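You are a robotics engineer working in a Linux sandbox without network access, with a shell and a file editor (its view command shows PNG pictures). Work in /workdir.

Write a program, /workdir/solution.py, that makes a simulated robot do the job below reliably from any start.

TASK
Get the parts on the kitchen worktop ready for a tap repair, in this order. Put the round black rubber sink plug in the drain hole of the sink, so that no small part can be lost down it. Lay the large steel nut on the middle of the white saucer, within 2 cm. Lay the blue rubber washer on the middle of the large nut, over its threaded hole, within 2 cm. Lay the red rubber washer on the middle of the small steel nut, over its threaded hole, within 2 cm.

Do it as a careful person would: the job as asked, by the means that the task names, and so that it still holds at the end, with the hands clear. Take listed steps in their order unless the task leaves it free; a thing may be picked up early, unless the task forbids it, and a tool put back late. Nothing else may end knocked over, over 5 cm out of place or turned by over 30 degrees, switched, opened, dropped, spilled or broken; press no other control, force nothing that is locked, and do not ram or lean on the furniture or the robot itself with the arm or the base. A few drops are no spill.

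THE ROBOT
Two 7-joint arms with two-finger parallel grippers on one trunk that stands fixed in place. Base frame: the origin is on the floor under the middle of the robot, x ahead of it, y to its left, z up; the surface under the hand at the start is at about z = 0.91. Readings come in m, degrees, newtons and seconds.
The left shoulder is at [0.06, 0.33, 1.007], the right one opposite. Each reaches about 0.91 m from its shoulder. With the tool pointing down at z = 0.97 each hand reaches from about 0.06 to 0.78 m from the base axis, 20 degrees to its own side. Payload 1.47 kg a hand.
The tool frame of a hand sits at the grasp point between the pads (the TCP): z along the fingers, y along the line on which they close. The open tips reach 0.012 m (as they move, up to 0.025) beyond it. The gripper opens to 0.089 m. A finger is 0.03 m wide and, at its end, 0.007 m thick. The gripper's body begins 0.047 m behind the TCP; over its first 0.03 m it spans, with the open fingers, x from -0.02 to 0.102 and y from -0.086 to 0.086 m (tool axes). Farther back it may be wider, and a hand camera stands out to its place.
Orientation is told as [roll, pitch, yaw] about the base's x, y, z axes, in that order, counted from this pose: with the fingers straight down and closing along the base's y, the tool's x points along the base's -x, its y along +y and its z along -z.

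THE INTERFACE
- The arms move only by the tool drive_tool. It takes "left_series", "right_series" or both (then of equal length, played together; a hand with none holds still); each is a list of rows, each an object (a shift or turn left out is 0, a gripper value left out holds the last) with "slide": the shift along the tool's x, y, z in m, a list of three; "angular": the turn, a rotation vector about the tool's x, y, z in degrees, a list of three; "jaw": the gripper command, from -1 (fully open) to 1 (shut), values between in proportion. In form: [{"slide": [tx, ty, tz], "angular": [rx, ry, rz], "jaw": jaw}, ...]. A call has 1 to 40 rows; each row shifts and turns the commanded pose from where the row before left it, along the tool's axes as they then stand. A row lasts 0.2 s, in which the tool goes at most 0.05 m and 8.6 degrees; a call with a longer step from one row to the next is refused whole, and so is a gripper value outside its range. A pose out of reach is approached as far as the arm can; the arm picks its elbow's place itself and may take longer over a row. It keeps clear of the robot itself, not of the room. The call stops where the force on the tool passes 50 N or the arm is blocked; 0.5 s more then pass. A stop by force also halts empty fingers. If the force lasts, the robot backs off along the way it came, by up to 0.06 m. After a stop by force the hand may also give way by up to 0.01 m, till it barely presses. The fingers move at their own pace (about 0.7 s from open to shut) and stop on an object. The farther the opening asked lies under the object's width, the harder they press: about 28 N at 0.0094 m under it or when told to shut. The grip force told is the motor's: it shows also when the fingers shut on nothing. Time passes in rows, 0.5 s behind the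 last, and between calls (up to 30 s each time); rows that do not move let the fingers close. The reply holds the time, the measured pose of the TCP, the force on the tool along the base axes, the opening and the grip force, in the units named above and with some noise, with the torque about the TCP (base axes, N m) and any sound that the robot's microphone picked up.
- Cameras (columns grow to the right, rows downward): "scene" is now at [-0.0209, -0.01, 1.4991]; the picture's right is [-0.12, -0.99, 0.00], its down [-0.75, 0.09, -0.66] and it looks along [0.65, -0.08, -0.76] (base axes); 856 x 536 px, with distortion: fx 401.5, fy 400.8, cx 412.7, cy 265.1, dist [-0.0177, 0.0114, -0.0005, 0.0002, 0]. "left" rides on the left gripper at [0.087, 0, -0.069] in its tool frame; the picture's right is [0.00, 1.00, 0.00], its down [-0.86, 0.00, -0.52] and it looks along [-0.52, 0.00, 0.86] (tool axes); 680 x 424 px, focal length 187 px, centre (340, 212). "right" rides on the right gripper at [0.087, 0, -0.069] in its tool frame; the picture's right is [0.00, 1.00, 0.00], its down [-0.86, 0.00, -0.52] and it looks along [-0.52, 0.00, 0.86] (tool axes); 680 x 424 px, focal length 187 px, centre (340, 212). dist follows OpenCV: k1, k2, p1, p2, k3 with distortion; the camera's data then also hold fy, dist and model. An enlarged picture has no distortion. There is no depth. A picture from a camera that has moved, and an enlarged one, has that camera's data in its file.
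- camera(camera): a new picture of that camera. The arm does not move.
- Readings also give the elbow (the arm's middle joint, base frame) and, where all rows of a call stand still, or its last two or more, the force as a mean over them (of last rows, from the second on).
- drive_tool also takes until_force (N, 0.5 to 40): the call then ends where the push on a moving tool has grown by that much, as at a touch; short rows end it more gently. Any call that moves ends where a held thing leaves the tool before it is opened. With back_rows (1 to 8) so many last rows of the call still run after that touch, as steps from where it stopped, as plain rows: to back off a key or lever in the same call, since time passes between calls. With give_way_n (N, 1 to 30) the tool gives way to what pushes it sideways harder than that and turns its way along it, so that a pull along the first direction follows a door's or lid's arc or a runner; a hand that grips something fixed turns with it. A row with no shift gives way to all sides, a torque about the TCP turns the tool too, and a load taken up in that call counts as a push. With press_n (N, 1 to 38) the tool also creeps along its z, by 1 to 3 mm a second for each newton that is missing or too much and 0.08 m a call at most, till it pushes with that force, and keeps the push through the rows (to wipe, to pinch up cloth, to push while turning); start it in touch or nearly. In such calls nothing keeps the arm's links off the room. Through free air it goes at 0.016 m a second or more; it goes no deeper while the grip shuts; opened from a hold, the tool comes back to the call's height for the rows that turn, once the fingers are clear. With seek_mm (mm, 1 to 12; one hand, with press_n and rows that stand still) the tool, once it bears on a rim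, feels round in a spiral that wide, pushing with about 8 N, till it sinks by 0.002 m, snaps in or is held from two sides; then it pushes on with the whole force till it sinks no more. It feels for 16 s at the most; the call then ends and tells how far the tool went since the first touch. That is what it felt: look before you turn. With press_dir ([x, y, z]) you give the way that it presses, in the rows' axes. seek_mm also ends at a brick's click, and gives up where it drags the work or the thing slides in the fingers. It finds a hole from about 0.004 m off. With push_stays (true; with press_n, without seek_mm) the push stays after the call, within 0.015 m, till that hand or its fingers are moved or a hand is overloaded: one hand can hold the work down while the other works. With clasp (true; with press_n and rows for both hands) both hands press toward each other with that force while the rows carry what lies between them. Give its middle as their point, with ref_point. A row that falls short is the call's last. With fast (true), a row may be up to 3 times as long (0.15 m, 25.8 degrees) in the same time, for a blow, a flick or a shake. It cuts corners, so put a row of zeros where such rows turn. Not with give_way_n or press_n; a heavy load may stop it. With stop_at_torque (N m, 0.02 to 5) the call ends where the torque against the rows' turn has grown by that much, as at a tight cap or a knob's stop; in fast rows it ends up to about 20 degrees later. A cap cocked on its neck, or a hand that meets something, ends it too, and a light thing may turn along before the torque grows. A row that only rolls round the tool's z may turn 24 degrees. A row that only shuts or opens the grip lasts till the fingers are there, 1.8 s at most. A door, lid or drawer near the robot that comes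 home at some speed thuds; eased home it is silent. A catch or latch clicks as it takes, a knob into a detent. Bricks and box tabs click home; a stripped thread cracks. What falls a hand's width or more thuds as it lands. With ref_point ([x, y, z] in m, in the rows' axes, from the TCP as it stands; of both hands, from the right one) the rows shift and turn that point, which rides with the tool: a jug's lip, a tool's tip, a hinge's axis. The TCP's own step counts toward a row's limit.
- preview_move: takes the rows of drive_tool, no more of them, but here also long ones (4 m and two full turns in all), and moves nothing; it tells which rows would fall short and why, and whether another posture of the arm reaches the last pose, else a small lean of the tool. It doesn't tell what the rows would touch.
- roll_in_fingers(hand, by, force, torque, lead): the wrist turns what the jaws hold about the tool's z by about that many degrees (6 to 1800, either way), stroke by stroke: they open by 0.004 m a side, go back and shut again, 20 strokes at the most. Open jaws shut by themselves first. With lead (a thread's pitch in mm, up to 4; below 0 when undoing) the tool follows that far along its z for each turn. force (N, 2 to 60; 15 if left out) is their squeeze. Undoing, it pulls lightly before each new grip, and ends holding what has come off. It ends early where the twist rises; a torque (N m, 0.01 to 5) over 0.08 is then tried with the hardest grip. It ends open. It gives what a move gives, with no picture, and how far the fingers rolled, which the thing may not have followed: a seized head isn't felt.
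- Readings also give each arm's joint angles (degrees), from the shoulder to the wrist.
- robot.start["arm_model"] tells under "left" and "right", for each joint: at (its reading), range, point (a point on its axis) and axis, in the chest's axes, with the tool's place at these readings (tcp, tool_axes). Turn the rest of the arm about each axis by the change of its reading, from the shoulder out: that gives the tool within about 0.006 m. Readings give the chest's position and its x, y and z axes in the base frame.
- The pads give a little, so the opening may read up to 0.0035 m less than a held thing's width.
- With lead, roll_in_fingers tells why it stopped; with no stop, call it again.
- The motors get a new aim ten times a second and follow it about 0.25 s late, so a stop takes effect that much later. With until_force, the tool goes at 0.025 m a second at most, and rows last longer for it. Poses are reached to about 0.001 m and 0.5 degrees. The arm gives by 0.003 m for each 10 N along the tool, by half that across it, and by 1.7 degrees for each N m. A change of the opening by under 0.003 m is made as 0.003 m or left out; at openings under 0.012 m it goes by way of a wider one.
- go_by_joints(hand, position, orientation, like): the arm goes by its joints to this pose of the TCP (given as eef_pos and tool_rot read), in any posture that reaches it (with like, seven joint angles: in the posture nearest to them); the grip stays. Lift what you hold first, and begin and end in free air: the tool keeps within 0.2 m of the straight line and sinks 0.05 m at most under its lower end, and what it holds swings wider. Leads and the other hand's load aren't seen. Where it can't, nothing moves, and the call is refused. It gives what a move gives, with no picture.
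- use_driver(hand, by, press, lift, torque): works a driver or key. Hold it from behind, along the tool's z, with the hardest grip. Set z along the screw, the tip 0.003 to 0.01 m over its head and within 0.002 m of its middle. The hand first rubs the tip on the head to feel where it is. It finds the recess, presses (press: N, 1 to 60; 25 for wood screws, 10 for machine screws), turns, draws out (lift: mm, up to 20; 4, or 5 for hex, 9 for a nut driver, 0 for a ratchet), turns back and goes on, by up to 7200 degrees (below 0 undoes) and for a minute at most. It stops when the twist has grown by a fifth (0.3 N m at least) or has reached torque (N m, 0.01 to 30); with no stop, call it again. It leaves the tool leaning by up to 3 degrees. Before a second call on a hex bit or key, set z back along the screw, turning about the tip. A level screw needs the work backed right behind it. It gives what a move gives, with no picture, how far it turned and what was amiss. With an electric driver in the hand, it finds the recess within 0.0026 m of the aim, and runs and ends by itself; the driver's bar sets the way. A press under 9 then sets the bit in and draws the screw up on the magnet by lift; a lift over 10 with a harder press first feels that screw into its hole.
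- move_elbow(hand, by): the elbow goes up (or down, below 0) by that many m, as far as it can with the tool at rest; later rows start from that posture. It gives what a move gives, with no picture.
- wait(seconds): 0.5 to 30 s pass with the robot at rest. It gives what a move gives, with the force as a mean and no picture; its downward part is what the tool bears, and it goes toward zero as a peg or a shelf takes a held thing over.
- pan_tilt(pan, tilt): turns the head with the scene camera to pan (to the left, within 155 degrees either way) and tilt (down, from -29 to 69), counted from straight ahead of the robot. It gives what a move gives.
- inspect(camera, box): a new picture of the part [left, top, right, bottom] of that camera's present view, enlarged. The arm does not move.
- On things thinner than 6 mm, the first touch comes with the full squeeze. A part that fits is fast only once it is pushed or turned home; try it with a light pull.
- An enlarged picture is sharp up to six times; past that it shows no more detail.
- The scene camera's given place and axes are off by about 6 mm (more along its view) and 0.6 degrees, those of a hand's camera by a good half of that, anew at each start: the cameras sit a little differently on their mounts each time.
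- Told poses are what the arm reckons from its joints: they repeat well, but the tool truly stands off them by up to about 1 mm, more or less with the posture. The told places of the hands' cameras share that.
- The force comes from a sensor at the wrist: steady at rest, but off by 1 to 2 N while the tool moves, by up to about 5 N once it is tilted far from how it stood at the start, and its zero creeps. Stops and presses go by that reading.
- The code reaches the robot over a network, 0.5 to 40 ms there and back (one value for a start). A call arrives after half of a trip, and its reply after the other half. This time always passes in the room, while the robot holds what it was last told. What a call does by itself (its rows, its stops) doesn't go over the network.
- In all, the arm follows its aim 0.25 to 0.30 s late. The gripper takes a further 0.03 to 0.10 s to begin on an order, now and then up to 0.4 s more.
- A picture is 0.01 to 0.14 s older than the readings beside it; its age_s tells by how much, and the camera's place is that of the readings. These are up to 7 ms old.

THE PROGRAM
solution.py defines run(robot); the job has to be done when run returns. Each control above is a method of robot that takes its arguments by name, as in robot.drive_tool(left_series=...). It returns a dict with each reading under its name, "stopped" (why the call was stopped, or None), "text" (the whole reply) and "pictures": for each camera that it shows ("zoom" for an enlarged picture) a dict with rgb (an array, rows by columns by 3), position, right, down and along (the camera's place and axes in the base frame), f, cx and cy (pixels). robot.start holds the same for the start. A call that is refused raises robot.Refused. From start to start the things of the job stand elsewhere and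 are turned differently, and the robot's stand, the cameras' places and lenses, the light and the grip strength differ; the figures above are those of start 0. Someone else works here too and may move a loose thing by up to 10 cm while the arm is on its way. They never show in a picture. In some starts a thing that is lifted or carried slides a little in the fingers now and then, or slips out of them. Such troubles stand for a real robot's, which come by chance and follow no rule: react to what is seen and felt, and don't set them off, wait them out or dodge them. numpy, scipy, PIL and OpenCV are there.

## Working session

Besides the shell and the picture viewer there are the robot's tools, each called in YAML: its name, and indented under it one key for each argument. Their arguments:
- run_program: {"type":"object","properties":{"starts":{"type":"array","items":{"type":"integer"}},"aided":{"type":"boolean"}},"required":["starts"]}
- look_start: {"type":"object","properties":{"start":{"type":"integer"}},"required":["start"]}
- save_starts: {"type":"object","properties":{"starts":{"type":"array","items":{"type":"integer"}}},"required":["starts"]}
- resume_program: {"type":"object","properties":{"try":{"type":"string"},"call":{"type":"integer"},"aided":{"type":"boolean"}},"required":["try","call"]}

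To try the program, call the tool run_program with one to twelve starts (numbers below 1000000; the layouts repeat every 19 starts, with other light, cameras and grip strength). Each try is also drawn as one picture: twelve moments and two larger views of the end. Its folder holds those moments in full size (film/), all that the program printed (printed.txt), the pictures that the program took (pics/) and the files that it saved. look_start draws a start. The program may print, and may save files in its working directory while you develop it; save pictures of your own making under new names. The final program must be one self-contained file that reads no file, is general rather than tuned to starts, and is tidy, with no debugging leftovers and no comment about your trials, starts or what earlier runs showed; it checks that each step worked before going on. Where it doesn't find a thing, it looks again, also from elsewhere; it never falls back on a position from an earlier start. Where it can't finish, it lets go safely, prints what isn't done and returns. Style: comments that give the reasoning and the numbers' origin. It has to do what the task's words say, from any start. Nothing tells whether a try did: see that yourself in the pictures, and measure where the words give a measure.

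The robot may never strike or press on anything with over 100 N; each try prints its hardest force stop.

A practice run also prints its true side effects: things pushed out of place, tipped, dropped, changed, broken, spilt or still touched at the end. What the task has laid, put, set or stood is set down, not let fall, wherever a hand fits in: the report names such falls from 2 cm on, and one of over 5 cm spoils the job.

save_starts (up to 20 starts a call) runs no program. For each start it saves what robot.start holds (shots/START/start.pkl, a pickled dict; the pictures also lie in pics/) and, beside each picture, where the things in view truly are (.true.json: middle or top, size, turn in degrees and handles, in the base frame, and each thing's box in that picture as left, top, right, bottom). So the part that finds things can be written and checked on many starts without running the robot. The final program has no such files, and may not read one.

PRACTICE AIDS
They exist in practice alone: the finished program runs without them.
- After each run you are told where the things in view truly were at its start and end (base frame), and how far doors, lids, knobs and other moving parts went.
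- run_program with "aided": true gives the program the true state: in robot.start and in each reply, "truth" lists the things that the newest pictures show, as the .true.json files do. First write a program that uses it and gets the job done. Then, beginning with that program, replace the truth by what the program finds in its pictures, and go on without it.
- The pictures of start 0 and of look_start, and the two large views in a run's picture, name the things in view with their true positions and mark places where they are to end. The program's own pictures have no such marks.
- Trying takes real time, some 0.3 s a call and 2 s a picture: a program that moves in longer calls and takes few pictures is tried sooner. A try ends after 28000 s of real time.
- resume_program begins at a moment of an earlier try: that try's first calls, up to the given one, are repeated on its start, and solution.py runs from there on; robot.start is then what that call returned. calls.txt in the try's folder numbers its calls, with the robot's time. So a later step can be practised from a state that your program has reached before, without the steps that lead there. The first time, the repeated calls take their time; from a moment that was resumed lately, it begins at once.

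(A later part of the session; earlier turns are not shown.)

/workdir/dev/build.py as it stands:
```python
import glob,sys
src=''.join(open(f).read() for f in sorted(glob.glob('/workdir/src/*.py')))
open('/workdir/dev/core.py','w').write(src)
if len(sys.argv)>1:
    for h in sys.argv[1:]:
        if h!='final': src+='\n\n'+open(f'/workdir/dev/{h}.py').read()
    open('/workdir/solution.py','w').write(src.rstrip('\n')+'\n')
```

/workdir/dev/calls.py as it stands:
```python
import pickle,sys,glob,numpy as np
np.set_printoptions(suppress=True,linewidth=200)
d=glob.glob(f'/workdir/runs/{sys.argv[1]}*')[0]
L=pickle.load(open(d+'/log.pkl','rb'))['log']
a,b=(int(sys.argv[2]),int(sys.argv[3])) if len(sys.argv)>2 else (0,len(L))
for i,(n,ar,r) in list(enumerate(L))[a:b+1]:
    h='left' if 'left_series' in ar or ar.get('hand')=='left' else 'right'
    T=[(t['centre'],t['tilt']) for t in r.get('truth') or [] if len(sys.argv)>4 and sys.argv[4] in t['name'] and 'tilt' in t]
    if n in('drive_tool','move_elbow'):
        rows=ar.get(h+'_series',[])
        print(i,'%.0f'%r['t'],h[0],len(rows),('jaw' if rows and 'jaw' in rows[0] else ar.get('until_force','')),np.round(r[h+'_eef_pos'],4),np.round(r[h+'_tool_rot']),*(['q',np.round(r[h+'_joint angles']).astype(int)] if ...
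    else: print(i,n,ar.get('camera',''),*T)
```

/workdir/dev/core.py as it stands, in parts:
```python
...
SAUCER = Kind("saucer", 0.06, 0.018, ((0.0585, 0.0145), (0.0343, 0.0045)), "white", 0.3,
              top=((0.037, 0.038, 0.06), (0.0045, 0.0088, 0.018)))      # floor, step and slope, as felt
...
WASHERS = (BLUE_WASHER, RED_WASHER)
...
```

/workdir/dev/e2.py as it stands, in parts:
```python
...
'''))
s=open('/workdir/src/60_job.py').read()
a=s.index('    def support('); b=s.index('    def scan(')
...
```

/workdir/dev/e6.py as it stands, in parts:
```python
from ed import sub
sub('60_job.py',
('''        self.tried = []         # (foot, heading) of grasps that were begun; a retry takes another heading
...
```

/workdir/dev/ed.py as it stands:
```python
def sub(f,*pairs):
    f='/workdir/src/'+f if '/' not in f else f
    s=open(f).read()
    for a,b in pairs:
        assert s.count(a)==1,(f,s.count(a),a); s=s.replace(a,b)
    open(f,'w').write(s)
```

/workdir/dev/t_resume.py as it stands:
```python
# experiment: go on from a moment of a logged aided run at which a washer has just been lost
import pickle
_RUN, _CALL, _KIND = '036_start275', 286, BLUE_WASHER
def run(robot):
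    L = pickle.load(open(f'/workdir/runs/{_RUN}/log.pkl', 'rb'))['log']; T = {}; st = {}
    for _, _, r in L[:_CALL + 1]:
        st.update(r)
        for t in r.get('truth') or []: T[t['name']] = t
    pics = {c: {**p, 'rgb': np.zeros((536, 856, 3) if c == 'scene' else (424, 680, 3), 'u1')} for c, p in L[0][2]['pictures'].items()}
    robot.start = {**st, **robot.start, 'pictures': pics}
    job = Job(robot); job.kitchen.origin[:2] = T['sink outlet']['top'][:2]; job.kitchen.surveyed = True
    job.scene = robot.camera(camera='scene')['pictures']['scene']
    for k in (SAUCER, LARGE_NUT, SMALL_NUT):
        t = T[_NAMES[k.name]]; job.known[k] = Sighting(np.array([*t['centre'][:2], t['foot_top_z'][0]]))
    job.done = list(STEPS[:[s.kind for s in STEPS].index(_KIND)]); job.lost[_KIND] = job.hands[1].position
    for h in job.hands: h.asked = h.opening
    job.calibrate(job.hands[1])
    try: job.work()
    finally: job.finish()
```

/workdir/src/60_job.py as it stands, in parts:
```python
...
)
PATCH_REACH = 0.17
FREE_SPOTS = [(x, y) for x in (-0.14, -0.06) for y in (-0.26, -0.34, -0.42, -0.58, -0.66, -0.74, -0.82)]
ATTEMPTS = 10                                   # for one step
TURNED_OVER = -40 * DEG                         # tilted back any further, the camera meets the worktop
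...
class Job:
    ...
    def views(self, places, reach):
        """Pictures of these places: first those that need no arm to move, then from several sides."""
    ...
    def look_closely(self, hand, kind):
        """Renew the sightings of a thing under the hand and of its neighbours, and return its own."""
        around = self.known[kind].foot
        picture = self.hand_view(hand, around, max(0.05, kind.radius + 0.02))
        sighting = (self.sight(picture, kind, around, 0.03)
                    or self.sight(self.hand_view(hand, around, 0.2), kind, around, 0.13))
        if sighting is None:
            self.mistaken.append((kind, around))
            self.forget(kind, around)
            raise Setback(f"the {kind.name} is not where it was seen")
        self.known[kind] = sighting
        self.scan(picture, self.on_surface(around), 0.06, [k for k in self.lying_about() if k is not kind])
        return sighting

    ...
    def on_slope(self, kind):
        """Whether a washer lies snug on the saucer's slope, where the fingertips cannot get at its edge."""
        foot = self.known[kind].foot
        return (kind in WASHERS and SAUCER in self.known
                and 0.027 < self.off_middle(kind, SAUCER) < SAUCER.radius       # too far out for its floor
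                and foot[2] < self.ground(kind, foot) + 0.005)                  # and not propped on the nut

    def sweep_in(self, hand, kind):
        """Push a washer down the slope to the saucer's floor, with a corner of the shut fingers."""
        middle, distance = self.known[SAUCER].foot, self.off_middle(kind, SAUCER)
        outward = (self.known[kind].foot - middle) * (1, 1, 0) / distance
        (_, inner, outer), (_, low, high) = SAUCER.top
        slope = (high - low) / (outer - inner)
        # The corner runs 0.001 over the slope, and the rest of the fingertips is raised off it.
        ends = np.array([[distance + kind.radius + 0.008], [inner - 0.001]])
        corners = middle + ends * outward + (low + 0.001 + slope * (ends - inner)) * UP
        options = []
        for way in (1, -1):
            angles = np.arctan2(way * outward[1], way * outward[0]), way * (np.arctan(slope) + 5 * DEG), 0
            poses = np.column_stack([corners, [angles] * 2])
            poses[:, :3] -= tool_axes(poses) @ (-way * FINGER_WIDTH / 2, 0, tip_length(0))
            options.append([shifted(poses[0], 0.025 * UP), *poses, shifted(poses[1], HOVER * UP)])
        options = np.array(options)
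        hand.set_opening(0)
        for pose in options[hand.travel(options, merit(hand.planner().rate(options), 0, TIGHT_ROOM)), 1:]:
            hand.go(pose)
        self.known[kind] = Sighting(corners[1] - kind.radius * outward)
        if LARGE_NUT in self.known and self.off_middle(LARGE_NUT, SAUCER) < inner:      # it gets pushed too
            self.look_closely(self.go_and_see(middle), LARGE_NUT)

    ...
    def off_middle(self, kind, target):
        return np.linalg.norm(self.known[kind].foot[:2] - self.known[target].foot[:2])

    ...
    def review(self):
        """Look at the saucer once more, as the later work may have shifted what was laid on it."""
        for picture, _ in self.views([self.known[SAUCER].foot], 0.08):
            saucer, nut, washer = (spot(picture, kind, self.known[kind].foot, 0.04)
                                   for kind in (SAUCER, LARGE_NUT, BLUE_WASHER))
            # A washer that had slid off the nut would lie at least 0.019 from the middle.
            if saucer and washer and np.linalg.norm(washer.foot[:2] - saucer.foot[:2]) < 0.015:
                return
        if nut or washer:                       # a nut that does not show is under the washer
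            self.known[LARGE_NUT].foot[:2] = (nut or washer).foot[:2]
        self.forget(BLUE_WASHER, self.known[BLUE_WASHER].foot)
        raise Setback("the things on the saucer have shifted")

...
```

```bash
cd /workdir/dev; export OMP_NUM_THREADS=1; python3 calls.py 039_start280 8 42 sixteen | cut -c1-150 | grep -v inspect| sed 's/the force on the tool changed by as much as/touch/'; cat > /tmp/e.py <<'E'
from ed import sub
s=open('/workdir/src/60_job.py').read()
a=s.index('        foot = self.known[kind].foot\n        return (kind in WASHERS'); b=s.index('    def sweep_in')
sub('60_job.py',(s[a:b],'''        if kind not in WASHERS or SAUCER not in self.known:
            return False
        distance, height = self.off_middle(kind, SAUCER), (self.known[kind].foot - self.known[SAUCER].foot)[2]
        return (0.027 < distance < SAUCER.radius                            # too far out for its floor
                and height < np.interp(distance, *SAUCER.top) + 0.005)      # and not propped on the nut

'''))
E
PYTHONPATH=. python3 /tmp/e.py; awk 'length>110{print FILENAME": "FNR}' ../src/*.py; cd ..; python3 dev/build.py t_review log check verb
```

```text
8 482 l 8  [ 0.4487 -0.0148  1.0079] [   2.  -22. -104.] w 0.0365 G 0.0 F [-0.4  0.6 -0.1]  ([0.508, -0.38, 0.921], 0)
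9 485 l 12  [0.389  0.2592 1.0098] [   2.  -10. -142.] w 0.0365 G 0.0 F [0.1 0.4 0.5]  ([0.508, -0.38, 0.921], 0)
10 488 l 11  [0.3398 0.5198 1.0217] [  -0.   -0. -180.] w 0.0365 G 0.0 F [0.3 0.2 0.3]  ([0.508, -0.38, 0.921], 0)
11 488 l 0  [0.3398 0.5197 1.0217] [  -0.   -0. -180.] w 0.0365 G 0.1 F [0.  0.1 0. ]  ([0.508, -0.38, 0.921], 0)
12 491 r 10  [ 0.4163 -0.3707  1.111 ] [  0.  20. 180.] w 0.0 G 21.9 F [ 0.2 -0.2 -0.4]  ([0.508, -0.38, 0.921], 0)
14 494 r 9  [ 0.4783 -0.4548  1.0315] [   0.   20. -120.] w 0.0 G 21.0 F [-0.7  0.7 -0.1]  ([0.508, -0.38, 0.921], 0)
16 500 r 19  [ 0.5095 -0.2764  1.0324] [  0.  20. 100.] w 0.0 G 21.8 F [ 0.2 -0.3 -0.8]  ([0.508, -0.38, 0.921], 0)
19 503 r 1 jaw [ 0.5097 -0.2764  1.0325] [  0.  20. 100.] w 0.048 G 0.1 F [ 0.1 -0.4 -0.9]  ([0.508, -0.38, 0.921], 0)
20 505 r 10  [ 0.5014 -0.3811  0.9929] [  0.   0. 165.] w 0.048 G 0.0 F [-0.3  0.3 -0.2]  ([0.508, -0.38, 0.921], 0)
23 508 r 1 10 [ 0.5005 -0.3829  0.993 ] [  0.   0. 165.] w 0.048 G 0.1 F [-0.4  0.2 -0.2]  ([0.508, -0.38, 0.921], 0)
25 511 r 1 jaw [ 0.5006 -0.3829  0.993 ] [  0.   0. 165.] w 0.0 G 22.4 F [-0.2  0.3  0. ]  ([0.508, -0.38, 0.921], 0)
26 513 r 7  [ 0.4751 -0.3948  0.9797] [  -0.  -28. -154.] w 0.0 G 22.8 F [-0.6 -0.2 -0.3]  ([0.508, -0.38, 0.921], 0)
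27 514 r 3 10 [ 0.4753 -0.3949  0.9552] [  -0.  -28. -154.] w 0.0 G 22.8 F [-0.9  0.  -0.1]  ([0.508, -0.38, 0.921], 0)
28 515 r 2 10 [ 0.4909 -0.3877  0.9481] [  -0.  -28. -154.] w 0.0 G 22.7 F [-1.1 -0.3 -0.4]  ([0.512, -0.378, 0.921], 0)
29 517 r 4 10 [ 0.4905 -0.3879  0.9843] [   0.  -28. -155.] w 0.0 G 22.1 F [-0.9 -0.1 -0.6]  ([0.512, -0.378, 0.921], 0)
30 519 r 4  [ 0.4645 -0.3825  1.0219] [   1.  -10. -163.] w 0.0 G 22.8 F [-0.5  0.  -0.5]  ([0.512, -0.378, 0.921], 0)
31 520 r 3  [ 0.4372 -0.3792  1.057 ] [  -0.    8. -171.] w 0.0 G 22.9 F [ 0.   0.2 -0.6]  ([0.512, -0.378, 0.921], 0)
32 521 r 3  [ 0.4159 -0.3707  1.1102] [   0.   20. -180.] w 0.0 G 23.1 F [ 0.1  0.1 -1. ]  ([0.512, -0.378, 0.921], 0)
39 pan_tilt  ([0.512, -0.378, 0.921], 0)
40 camera scene ([0.512, -0.378, 0.921], 0)
```

resume_program:
  try: "038_start280"
  call: 293
  aided: true

```text
start 280: the program ran to its end; ended at 617 s after 106 calls; force stops 0; side effects: none; picture: runs/040_start280/film.png
truly, at the start (base frame, m): sink plug middle [0.511, -0.094, 0.925], turned 31.0 degrees; sink outlet top [0.525, 0.345, 0.767], turned -90.0 degrees; m sixteen nut middle [0.276, -0.333, 0.916], turned -53.0 degrees; saucer middle [0.53, -0.371, 0.919], turned 63.0 degrees; trap washer middle [0.38, -0.26, 0.911], turned -66.0 degrees; hose washer middle [0.279, -0.296, 0.911], turned 77.0 degrees; m ten nut middle [0.524, -0.216, 0.914], turned -62.0 degrees; tap lever middle [0.623, 0.026, 1.064], turned to -0.0 degrees (shut 0.0, open 28.0); dish cloth middle [0.608, 0.105, 0.997], its own corners [[0.633, 0.07, 0.944], [0.598, 0.156, 0.957], [0.579, 0.151, 0.958], [0.611, 0.064, 0.945]], 20% lying open; key tag middle [0.32, -0.439, 0.911], turned 0.0 degrees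; dishwasher start key middle [0.248, -0.315, 0.815], slid to -0.0 (shut 0.0, open 0.003); kettle plug middle [0.829, -0.078, 1.075], turned -90.0 degrees
truly, at the end (base frame, m): sink plug middle [0.511, -0.094, 0.925], turned 31.0 degrees; sink outlet top [0.525, 0.345, 0.767], turned -90.0 degrees; m sixteen nut middle [0.527, -0.372, 0.921], turned -144.0 degrees; saucer middle [0.525, -0.373, 0.919], turned 61.0 degrees; trap washer middle [0.528, -0.372, 0.929], turned 155.0 degrees; hose washer middle [0.524, -0.216, 0.919], turned -97.0 degrees; m ten nut middle [0.524, -0.216, 0.914], turned -62.0 degrees; key tag middle [0.32, -0.439, 0.911], turned 0.0 degrees; dishwasher start key middle [0.248, -0.315, 0.815], slid to -0.0 (shut 0.0, open 0.003); cutlery drawer middle [0.448, -0.74, 0.797], slid to 0.0 (shut 0.0, open 0.42); kettle switch middle [0.58, -0.707, 0.948], turned to 0.0 degrees (shut 0.0, open 14.0)
truly, parts that move: tap lever turns from 0 (shut) to 28 (open) degrees: -0 at the start, -0 to -0 on the way, -0 at the end; dishwasher start key slides from 0 (shut) to 3 (open) mm: -0 at the start, -0 to -0 on the way, -0 at the end; kettle switch turns from 0 (shut) to 14 (open) degrees: 0 at the start, 0 to 0 on the way, 0 at the end; cutlery drawer slides from 0 (shut) to 420 (open) mm: 0 at the start, 0 to 0 on the way, 0 at the end; kettle lid turns from 0 (shut) to 82 (open) degrees: -0 at the start, -0 to -0 on the way, -0 at the end; portion drawer slides from 0 (shut) to 420 (open) mm: 0 at the start, 0 to 0 on the way, 0 at the end
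Setback: the things on the saucer have shifted.
Setback: the large nut has left the middle of the saucer.
Setback: the fingers missed the large nut.
The large nut is on the saucer, 0.003 m from its middle.
The blue washer is on the large nut, 0.002 m from its middle.
cpu 43 wall 164
```

```bash
cd /workdir; head -22 runs/038_start275/printed.txt
```

```text
The large nut is on the saucer, 0.001 m from its middle.
Setback: it slipped out of the fingers.
STOOD 86 blue washer by saucer [ 0.287 -0.372  0.927] tilt 90 head 60
Setback: dropped.
  TIP 89 [ 0.287 -0.372  0.91 ] [0.45 0.89 0.  ] true [ 0.287 -0.372  0.927] 90
   -> 95 [ 0.293 -0.362  0.924] 45
STOOD 115 blue washer by saucer [ 0.352 -0.357  0.927] tilt 90 head 108
Setback: dropped.
  TIP 118 [ 0.351 -0.358  0.91 ] [ 0.41 -0.91 -0.  ] true [ 0.352 -0.357  0.927] 90
   -> 124 [ 0.36  -0.375  0.911] 180
The blue washer is on the large nut, 0.002 m from its middle.
STOOD 190 red washer by nut [ 0.526 -0.631  0.921] tilt 90 head 324
Setback: dropped.
  TIP 193 [ 0.525 -0.631  0.91 ] [ 0.71 -0.71 -0.  ] true [ 0.526 -0.631  0.921] 90
   -> 194 [ 0.526 -0.631  0.921] 90
Setback: no clear way for the right hand.
Setback: the red washer is not where it was seen.
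  TIP 209 [ 0.525 -0.631  0.91 ] [ 0.71 -0.71 -0.  ] true [ 0.526 -0.631  0.921] 90
   -> 210 [ 0.526 -0.631  0.921] 90
Setback: no clear way for the right hand.
  TIP 227 [ 0.526 -0.631  0.91 ] [ 0.71 -0.71 -0.  ] true [ 0.526 -0.631  0.921] 90
   -> 227 [ 0.526 -0.631  0.921] 90
```

```bash
cd /workdir; sed -i "s/'036_start275', 286, BLUE_WASHER/'038_start275', 188, RED_WASHER/; s/for k in (SAUCER, LARGE_NUT, SMALL_NUT):/for k in (SAUCER, LARGE_NUT, SMALL_NUT, BLUE_WASHER):/" dev/t_resume.py; (cd dev; python3 calls.py 038_start275 186 190 hose | cut -c1-140); python3 dev/build.py t_resume log check verb
```

```text
186 289 r 1 jaw [ 0.4936 -0.6281  0.9362] [  0.  58. 144.] w 0.0373 G 0.1 F [-0.6  0.4 -0.5]  ([0.526, -0.631, 0.921], 90)
187 wait  ([0.526, -0.631, 0.921], 90)
188 293 r 6 10 [ 0.4933 -0.6285  0.9861] [  0.  58. 144.] w 0.0373 G 0.1 F [-0.5  0.7 -0.5]  ([0.526, -0.631, 0.921], 90)
189 camera right ([0.526, -0.631, 0.921], 90)
190 inspect right ([0.526, -0.631, 0.921], 90)
```

resume_program:
  try: "038_start275"
  call: 188
  aided: true

```text
start 275: the program ran to its end; ended at 368 s after 50 calls; force stops 0; side effects: none; picture: runs/041_start275/film.png
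truly, at the start (base frame, m): sink plug middle [0.559, -0.168, 0.925], turned -106.0 degrees; sink outlet top [0.525, 0.295, 0.767], turned -90.0 degrees; m sixteen nut middle [0.255, -0.561, 0.916], turned -64.0 degrees; saucer middle [0.305, -0.3, 0.919], turned -179.0 degrees; trap washer middle [0.273, -0.387, 0.911], turned -84.0 degrees; hose washer middle [0.294, -0.674, 0.911], turned -159.0 degrees; m ten nut middle [0.471, -0.625, 0.914], turned -111.0 degrees; key tag middle [0.32, -0.576, 0.911], turned 0.0 degrees; sponge middle [0.582, 0.55, 0.926]; tea towel middle [0.021, 0.565, 1.019], its own corners [[0.029, 0.598, 0.643], [0.017, 0.54, 0.647], [-0.019, 0.55, 1.242], [0.023, 0.599, 1.228]], 4% lying open; washing-up liquid bottle middle [0.715, 0.55, 1.04], turned -48.0 degrees; kettle middle [0.666, -0.714, 1.03], turned -78.0 degrees; kettle cord middle [0.747, -0.316, 0.945]; kettle switch middle [0.58, -0.757, 0.948], turned to 0.0 degrees (shut 0.0, open 14.0)
truly, at the end (base frame, m): sink plug middle [0.559, -0.168, 0.925], turned -106.0 degrees; sink outlet top [0.525, 0.295, 0.767], turned -90.0 degrees; m sixteen nut middle [0.304, -0.3, 0.921], turned -38.0 degrees; saucer middle [0.305, -0.3, 0.919], turned -179.0 degrees; trap washer middle [0.302, -0.3, 0.929], turned 49.0 degrees; key tag middle [0.32, -0.576, 0.911], turned 0.0 degrees; dishwasher start key middle [0.248, -0.365, 0.815], slid to -0.0 (shut 0.0, open 0.003); dishwasher rinse key middle [0.248, -0.276, 0.835], slid to -0.0 (shut 0.0, open 0.003); tea towel middle [0.021, 0.565, 1.019], its own corners [[0.029, 0.598, 0.643], [0.017, 0.54, 0.647], [-0.019, 0.55, 1.242], [0.023, 0.599, 1.228]], 4% lying open; sponge middle [0.582, 0.55, 0.926]; cutlery drawer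 middle [0.448, -0.79, 0.797], slid to 0.0 (shut 0.0, open 0.42); kettle switch middle [0.58, -0.757, 0.948], turned to 0.0 degrees (shut 0.0, open 14.0); kettle base middle [0.66, -0.685, 0.921], turned -78.0 degrees; kettle middle [0.666, -0.714, 1.03], turned -78.0 degrees; kettle lid middle [0.661, -0.689, 1.136], turned to -0.0 degrees (shut 0.0, open 82.0); checked hand towel middle [-0.108, 0.571, 1.023], its own corners [[-0.215, 0.56, 0.655], [-0.053, 0.545, 0.656], [-0.126, 0.521, 1.222], [-0.098, 0.599, 1.219]], 5% lying open
truly, parts that move: kettle switch turns from 0 (shut) to 14 (open) degrees: 0 at the start, 0 to 0 on the way, 0 at the end; cutlery drawer slides from 0 (shut) to 420 (open) mm: 0 at the start, 0 to 0 on the way, 0 at the end; tap lever turns from 0 (shut) to 28 (open) degrees: -0 at the start, -0 to -0 on the way, -0 at the end; portion drawer slides from 0 (shut) to 420 (open) mm: 0 at the start, 0 to 0 on the way, 0 at the end; dishwasher door turns from 0 (shut) to 89 (open) degrees: 0 at the start, 0 to 0 on the way, 0 at the end; kettle lid turns from 0 (shut) to 82 (open) degrees: -0 at the start, -0 to -0 on the way, -0 at the end; dishwasher start key slides from 0 (shut) to 3 (open) mm: -0 at the start, -0 to -0 on the way, -0 at the end; dishwasher rinse key slides from 0 (shut) to 3 (open) mm: -0 at the start, -0 to -0 on the way, -0 at the end
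The red washer is on the small nut, 0.001 m from its middle.
cpu 15 wall 98
```

```bash
cd /workdir; (cd dev; python3 calls.py 041_start275 38 50 hose | cut -c1-150 | sed 's/the force on the tool changed by as much as/touch/'); sed -i "s/'038_start275', 188, RED_WASHER/'035_start271', 312, RED_WASHER/" dev/t_resume.py; python3 dev/build.py t_resume log check verb
```

```text
38 inspect right ([0.451, -0.666, 0.959], 0)
39 354 r 3 10 [ 0.4596 -0.6747  0.9731] [  0. -16. 126.] w 0.0227 G 9.6 F [-0.5  0.3 -0.3]  ([0.462, -0.679, 0.946], 0)
40 355 r 2 10 [ 0.456  -0.6716  0.9617] [  0. -16. 126.] w 0.0227 G 9.6 F [-0.2  0.3 -0.1]  ([0.459, -0.676, 0.935], 0)
41 357 r 8 2.5 [ 0.4563 -0.6716  0.9461] [  0. -16. 126.] w 0.0227 G 9.5 F [-0.6  0.2  0.3]  touch  ([0.459, -0.
42 358 r 1 jaw [ 0.4562 -0.6716  0.9461] [  0. -16. 126.] w 0.0373 G 0.1 F [-0.6  0.4 -0.3]  ([0.459, -0.676, 0.919], 0)
43 359 r 2 10 [ 0.4561 -0.6712  0.9609] [  0. -16. 126.] w 0.0373 G 0.0 F [-0.4  0.2 -0.3]  ([0.459, -0.676, 0.919], 0)
44 360 r 3 10 [ 0.462  -0.6795  0.9847] [  0. -16. 126.] w 0.0373 G 0.1 F [-0.7  0.3 -0.2]  ([0.459, -0.676, 0.919], 0)
45 inspect right ([0.459, -0.676, 0.919], 0)
46 pan_tilt  ([0.459, -0.676, 0.919], 0)
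47 camera scene ([0.459, -0.676, 0.919], 0)
48 inspect scene ([0.459, -0.676, 0.919], 0)
49 367 r 12  [ 0.2795 -0.5206  1.0196] [   0.    0. -180.] w 0.0373 G 0.1 F [-0.6  0.1 -0.1]  ([0.459, -0.676, 0.919], 0)
50 368 r 0  [ 0.28   -0.5205  1.0201] [  -0.    0. -180.] w 0.0373 G 0.0 F [-0.4  0.1 -0.2]  ([0.459, -0.676, 0.919], 0)
```

resume_program:
  try: "034_start271"
  call: 122
  aided: true

```text
start 271: the program ran to its end; ended at 242 s after 43 calls; force stops 0; side effects: none; picture: runs/042_start271/film.png
truly, at the start (base frame, m): sink plug middle [0.693, -0.082, 0.925], turned -66.0 degrees; sink outlet top [0.525, 0.345, 0.767], turned -90.0 degrees; m sixteen nut middle [0.298, -0.31, 0.916], turned 167.0 degrees; saucer middle [0.558, -0.339, 0.919], turned -119.0 degrees; trap washer middle [0.283, -0.432, 0.911], turned -11.0 degrees; hose washer middle [0.316, -0.501, 0.911], turned 100.0 degrees; m ten nut middle [0.412, -0.37, 0.914], turned -21.0 degrees; key tag middle [0.32, -0.447, 0.911], turned 0.0 degrees; dishwasher start key middle [0.248, -0.315, 0.815], slid to -0.0 (shut 0.0, open 0.003); kettle lid middle [0.661, -0.639, 1.136], turned to -0.0 degrees (shut 0.0, open 82.0); sponge middle [0.582, 0.6, 0.926]; kettle switch middle [0.58, -0.707, 0.948], turned to 0.0 degrees (shut 0.0, open 14.0); tea towel middle [0.021, 0.615, 1.019], its own corners [[0.029, 0.648, 0.643], [0.017, 0.59, 0.647], [-0.019, 0.6, 1.242], [0.023, 0.649, 1.228]], 4% lying open; kettle middle [0.666, -0.664, 1.03], turned -78.0 degrees; bottle cap middle [0.715, 0.6, 1.165], turned -48.0 degrees; dish cloth middle [0.608, 0.105, 0.997], its own corners [[0.633, 0.07, 0.944], [0.598, 0.156, 0.957], [0.579, 0.151, 0.958], [0.611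, 0.064, 0.945]], 20% lying open
truly, at the end (base frame, m): sink plug middle [0.525, 0.345, 0.78], turned -40.0 degrees; sink outlet top [0.525, 0.345, 0.767], turned -90.0 degrees; m sixteen nut middle [0.559, -0.34, 0.921], turned 149.0 degrees; saucer middle [0.558, -0.339, 0.919], turned -119.0 degrees; trap washer middle [0.559, -0.339, 0.929], turned -9.0 degrees; hose washer middle [0.413, -0.37, 0.919], turned -145.0 degrees; m ten nut middle [0.412, -0.37, 0.914], turned -21.0 degrees; key tag middle [0.32, -0.447, 0.911], turned 0.0 degrees; tea towel middle [0.021, 0.615, 1.019], its own corners [[0.029, 0.648, 0.643], [0.017, 0.59, 0.647], [-0.019, 0.6, 1.242], [0.023, 0.649, 1.228]], 4% lying open; dishwasher start key middle [0.248, -0.315, 0.815], slid to -0.0 (shut 0.0, open 0.003); cutlery drawer middle [0.448, -0.74, 0.797], slid to 0.0 (shut 0.0, open 0.42); sponge middle [0.582, 0.6, 0.926]; kettle switch middle [0.58, -0.707, 0.948], turned to 0.0 degrees (shut 0.0, open 14.0)
truly, parts that move: dishwasher start key slides from 0 (shut) to 3 (open) mm: -0 at the start, -0 to -0 on the way, -0 at the end; kettle lid turns from 0 (shut) to 82 (open) degrees: -0 at the start, -0 to -0 on the way, -0 at the end; kettle switch turns from 0 (shut) to 14 (open) degrees: 0 at the start, 0 to 0 on the way, 0 at the end; cutlery drawer slides from 0 (shut) to 420 (open) mm: 0 at the start, 0 to 0 on the way, 0 at the end; tap lever turns from 0 (shut) to 28 (open) degrees: -0 at the start, -0 to -0 on the way, -0 at the end; dishwasher door turns from 0 (shut) to 89 (open) degrees: 0 at the start, 0 to 0 on the way, 0 at the end; portion drawer slides from 0 (shut) to 420 (open) mm: 0 at the start, 0 to 0 on the way, 0 at the end
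The red washer is on the small nut, 0.001 m from its middle.
cpu 11 wall 62
```

```bash
cd /workdir/dev; python3 calls.py 041_start275 1 38 "m ten" | cut -c1-160 | sed 's/the force on the tool changed by as much as/touch/' | awk '{k=$(NF-3)$(NF-2); if (k!=p) {print prev; print $0}; p=k; prev=$0}'; python3 calls.py 041_start275 5 22 hose | cut -c1-150 | grep -v inspect
```

```text
1 camera scene ([0.471, -0.625, 0.914], 0)
9 304 r 15  [ 0.503  -0.6163  0.9849] [  0. -24.  37.] w 0.0 G 20.5 F [-0.5  0.4 -0.1]  ([0.471, -0.625, 0.914], 0)
10 306 r 4 10 [ 0.5031 -0.6163  0.9491] [  0. -24.  37.] w 0.0 G 19.9 F [-0.4  0.4 -0.3]  ([0.458, -0.676, 0.914], 0)
23 332 r 4 10 [ 0.5389 -0.6443  0.9459] [  0. -16. -60.] w 0.0367 G 0.0 F [-0.6  0.3 -0.2]  ([0.458, -0.676, 0.914], 0)
24 333 r 5 2.5 [ 0.5392 -0.6443  0.9378] [  0. -16. -60.] w 0.0367 G 0.0 F [-0.5  0.2  0.5]  touch  ([0.458, -0.676, 0.914
24 333 r 5 2.5 [ 0.5392 -0.6443  0.9378] [  0. -16. -60.] w 0.0367 G 0.0 F [-0.5  0.2  0.5]  touch  ([0.458, -0.676, 0.914
25 334 r 1 jaw [ 0.5392 -0.6443  0.9383] [  0. -16. -60.] w 0.0267 G 0.1 F [-0.5  0.   1.2]  ([0.458, -0.676, 0.914], 0)
25 334 r 1 jaw [ 0.5392 -0.6443  0.9383] [  0. -16. -60.] w 0.0267 G 0.1 F [-0.5  0.   1.2]  ([0.458, -0.676, 0.914], 0)
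26 335 r 2 2.5 [ 0.539  -0.6442  0.9383] [  0. -16. -60.] w 0.0267 G 0.0 F [-0.5  0.5  0.5]  touch  ([0.458, -0.676, 0.914
26 335 r 2 2.5 [ 0.539  -0.6442  0.9383] [  0. -16. -60.] w 0.0267 G 0.0 F [-0.5  0.5  0.5]  touch  ([0.458, -0.676, 0.914
27 336 r 1 jaw [ 0.5389 -0.6442  0.9384] [  0. -16. -60.] w 0.0227 G 9.0 F [-0.5  0.4  0.2]  ([0.458, -0.676, 0.914], 0)
5 296 l 0  [0.2796 0.36   1.02  ] [ -0.  -0. 180.] w 0.0275 G 0.0 F [-0.3 -0.1  0. ]  ([0.526, -0.631, 0.921], 90)
6 298 r 6  [ 0.451  -0.5717  1.0328] [ -0.  20. 140.] w 0.0373 G 0.0 F [-0.5  0.3 -0.5]  ([0.526, -0.631, 0.921], 90)
8 300 r 1 jaw [ 0.4513 -0.5716  1.0325] [ -0.  20. 140.] w 0.0 G 20.7 F [-0.4  0.3 -0.1]  ([0.526, -0.631, 0.921], 90)
9 304 r 15  [ 0.503  -0.6163  0.9849] [  0. -24.  37.] w 0.0 G 20.5 F [-0.5  0.4 -0.1]  ([0.526, -0.631, 0.921], 90)
10 306 r 4 10 [ 0.5031 -0.6163  0.9491] [  0. -24.  37.] w 0.0 G 19.9 F [-0.4  0.4 -0.3]  ([0.526, -0.631, 0.921], 90)
11 308 r 3 10 [ 0.5207 -0.6401  0.9484] [  0. -24.  37.] w 0.0 G 20.8 F [-0.4  0.1 -0.5]  ([0.536, -0.64, 0.911], 0)
12 310 r 4 10 [ 0.5206 -0.6392  0.9854] [  0. -24.  37.] w 0.0 G 20.5 F [-0.6  0.3 -0.3]  ([0.536, -0.64, 0.911], 0)
14 313 r 1 jaw [ 0.5206 -0.6392  0.9854] [  0. -24.  37.] w 0.0367 G 0.0 F [-0.7  0.4 -0.5]  ([0.536, -0.64, 0.911], 0)
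15 316 r 10  [ 0.3986 -0.6017  0.9826] [  1. -13. 100.] w 0.0367 G 0.1 F [-0.5  0.2 -0.5]  ([0.536, -0.64, 0.911], 0)
16 321 r 20  [ 0.445  -0.5902  0.9864] [   0.  -17. -109.] w 0.0367 G 0.1 F [-0.6  0.1 -0.3]  ([0.536, -0.64, 0.911], 0)
17 322 r 2  [ 0.4482 -0.5886  0.9873] [  0. -17. -97.] w 0.0367 G 0.1 F [-0.5  0.3 -0.4]  ([0.536, -0.64, 0.911], 0)
18 326 r 17 10 [ 0.5352 -0.6354  0.9781] [  0. -16. -60.] w 0.0367 G 0.0 F [-0.5  0.2 -0.4]  ([0.536, -0.64, 0.911], 0)
21 328 r 1 10 [ 0.5343 -0.636   0.9782] [  0. -16. -60.] w 0.0367 G 0.1 F [-0.7  0.3 -0.3]  ([0.536, -0.64, 0.911], 0)
```

```bash
cd /workdir/dev; cat > /tmp/e.py <<'E'
from ed import sub
sub('60_job.py',('''self.views([self.known[SAUCER].foot], 0.08):''','''self.views([self.known[SAUCER].foot], PATCH_REACH):'''),
('''self.known[kind].foot, 0.04)
                                   for''','''self.known[kind].foot, MOVED_BY)
                                   for'''),
('''around, 0.2), kind, around, 0.13))''','''around, 0.2), kind, around, MOVED_BY))'''),
('''PATCH_REACH = 0.17
''','''PATCH_REACH = 0.17
MOVED_BY = 0.13                                 # someone may move a thing by 0.1; the rest is margin
'''),
('''as the later work may have shifted what was laid on it."""''','''as what was laid on it may have been shifted since."""'''))
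E
PYTHONPATH=. python3 /tmp/e.py; cd ..; python3 dev/build.py final; diff /tmp/solution_run034.py solution.py; awk 'length>110' solution.py; python3 -m pyflakes solution.py 2>&1 | head; wc -l solution.py
```

```text
19c19
< from itertools import islice
---
> from itertools import islice, product
178a179
> SHOULDER_RADIUS = 0.118                         # what the first link sweeps as it turns
345c346
<     def __init__(self, kitchen, arm, joints, pose, fingers, other_arm=()):
---
>     def __init__(self, kitchen, arm, joints, pose, fingers, other_arm):
511a513
>         """Alone, it counts on the other arm to make way, which that arm's shoulder cannot do."""
514c516
<                        () if alone else self.other.balls())
---
>                        [(*self.other.arm.shoulder, SHOULDER_RADIUS)] if alone else self.other.balls())
685c687,688
< LOOSE = (PLUG, SAUCER, LARGE_NUT, SMALL_NUT, BLUE_WASHER, RED_WASHER, KEY_TAG)
---
> WASHERS = (BLUE_WASHER, RED_WASHER)
> LOOSE = (PLUG, SAUCER, LARGE_NUT, SMALL_NUT, *WASHERS, KEY_TAG)
784a788
> ASKEW = 12 * DEG        # a level thing is seen to lean by up to 7 degrees
950a955,956
>             if guess.tilt < ASKEW:              # so slight a lean counts only if the ground calls for it
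>                 guess = min(replace(guess, lean=np.zeros(3)), guess, key=doubt)
957a964,977
> def spot_on_edge(picture, kind, around, reach):
>     """The sighting of a washer that stands on its edge, or None. From above it is a streak of its colour."""
>     plan = Plan(picture, around + kind.radius * UP, reach, 0.0007)
>     coloured = COLOURS[kind.colour](*np.moveaxis(plan.image, 2, 0)).astype(np.uint8)
>     for outline in cv2.findContours(coloured, cv2.RETR_EXTERNAL, cv2.CHAIN_APPROX_NONE)[0]:
>         cells = cv2.boxPoints(cv2.minAreaRect(outline))[:, ::-1]
>         corners = np.insert((cells - plan.count) * plan.cell, 2, 0, axis=1)
>         across, along = sorted(np.diff(corners[:3], axis=0), key=np.linalg.norm)
>         breadth, length = np.linalg.norm([across, along], axis=1)
>         if abs(length / (2 * kind.radius) - 1) < 0.2 and 0.002 < breadth < 0.6 * length:
>             return Sighting(around + corners.mean(0), lean=90 * DEG * along / length)
>     return None
> 
> 
990a1011
> MOVED_BY = 0.13                                 # someone may move a thing by 0.1; the rest is margin
993d1013
< ASKEW = 12 * DEG                                # a level thing is seen to lean by up to 7 degrees
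1160a1181,1183
>                 if kind in WASHERS and kind in self.lost and kind not in self.known:
>                     with reported():
>                         self.check_on_edge(picture, kind, place)
1182c1205
<                     or self.sight(self.hand_view(hand, around, 0.2), kind, around, 0.13))
---
>                     or self.sight(self.hand_view(hand, around, 0.2), kind, around, MOVED_BY))
1265c1288
<         for _ in range(4):
---
>         for choosy in (True, True, False, False):
1278,1279c1301,1304
<             least = min(LEAST_ROOM, self.rate(hand.planner(), kind, thing, stance)[0] - 0.001)
<             most = self.held_up(kind, stance)[0] + 0.4
---
>             # A new sighting may call for another stance, but the going to and fro has to end.
>             room = self.rate(hand.planner(), kind, thing, stance)[0] if choosy else TIGHT_ROOM
>             least = min(LEAST_ROOM, room - 0.001)
>             most = self.held_up(kind, stance)[0] + (0.4 if choosy else np.inf)
1325,1328c1350,1354
<         foot = self.known[kind].foot
<         return (kind in (BLUE_WASHER, RED_WASHER) and SAUCER in self.known
<                 and 0.027 < self.off_middle(kind, SAUCER) < SAUCER.radius       # too far out for its floor
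<                 and foot[2] < self.ground(kind, foot) + 0.005)                  # and not propped on the nut
---
>         if kind not in WASHERS or SAUCER not in self.known:
>             return False
>         distance, height = self.off_middle(kind, SAUCER), (self.known[kind].foot - self.known[SAUCER].foot)[2]
>         return (0.027 < distance < SAUCER.radius                            # too far out for its floor
>                 and height < np.interp(distance, *SAUCER.top) + 0.005)      # and not propped on the nut
1352a1379,1414
>     def check_on_edge(self, picture, kind, around):
>         """A washer that fell may stand on its edge. If a picture suggests so, look at it from above."""
>         streak = spot_on_edge(picture, kind, around, PATCH_REACH)
>         if streak is not None:
>             around = self.on_surface(streak.foot)
>             hand = self.go_and_see(around)
>             picture = self.hand_view(hand, around, 0.06)
>             self.scan(picture, around, 0.04, [kind])
>             streak = spot_on_edge(picture, kind, around, 0.05)
>             if kind not in self.known and streak is not None:
>                 self.tip_over(hand, kind, streak)
> 
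>     def tip_over(self, hand, kind, washer):
>         """Push a standing washer over with the shut fingers, to its freer side."""
>         axis = washer.axes[:, 2]
>         headings = np.arctan2(axis[1], axis[0]) + np.arange(0, 360, 90) * DEG
>         options, liking = [], []
>         for way, heading, tilt in product((axis, -axis), headings, np.arange(-24, 37, 12) * DEG):
>             tips = washer.foot + np.outer((-0.026, 0.003), way)
>             swept = np.linspace(*tips, 5)[:, None] + np.insert(polygon(FINGER_WIDTH / 2), 2, 0, axis=1)
>             # Pushed high up, it topples before it slides; the tips have to pass over saucer and nuts.
>             tips[:, 2] = max(self.ground(kind, washer.foot) + 1.4 * kind.radius,
>                              self.ground(kind, swept).max() + 0.002 + FINGER_WIDTH / 2 * abs(np.sin(tilt)))
>             poses = np.column_stack([tips, [(heading, tilt, 0)] * 2])
>             start, end = shifted(poses, -tip_length(0) * tool_axes(poses)[..., 2])
>             options.append([shifted(start, HOVER * UP), start, end, shifted(end, HOVER * UP)])
>             landing = washer.foot + np.outer((1, 2, 3), kind.radius * way)
>             liking.append(-np.mean(self.ground(kind, landing) + 0.1 * self.fall(landing)) - 0.02 * abs(tilt))
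>         options = np.array(options)
>         hand.set_opening(0)
>         best = hand.travel(options, merit(hand.planner().rate(options), liking, TIGHT_ROOM))
>         for pose in options[best, 1:]:
>             hand.go(pose)
>         self.known[kind] = Sighting(washer.foot)
>         self.look_closely(hand, kind)
> 
1495a1558,1570
>     def review(self):
>         """Look at the saucer once more, as what was laid on it may have been shifted since."""
>         for picture, _ in self.views([self.known[SAUCER].foot], PATCH_REACH):
>             saucer, nut, washer = (spot(picture, kind, self.known[kind].foot, MOVED_BY)
>                                    for kind in (SAUCER, LARGE_NUT, BLUE_WASHER))
>             # A washer that had slid off the nut would lie at least 0.019 from the middle.
>             if saucer and washer and np.linalg.norm(washer.foot[:2] - saucer.foot[:2]) < 0.015:
>                 return
>         if nut or washer:                       # a nut that does not show is under the washer
>             self.known[LARGE_NUT].foot[:2] = (nut or washer).foot[:2]
>         self.forget(BLUE_WASHER, self.known[BLUE_WASHER].foot)
>         raise Setback("the things on the saucer have shifted")
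> 
1544a1620,1621
>                 if not self.next_step():
>                     self.review()
python3.13: No module named pyflakes
1650 solution.py
```

```bash
cd /workdir && wc -l solution.py && python3 -c "import ast;ast.parse(open('solution.py').read())" && ls
```

```text
1650 solution.py
dev
pics
runs
shots
solution.py
src
start0
```

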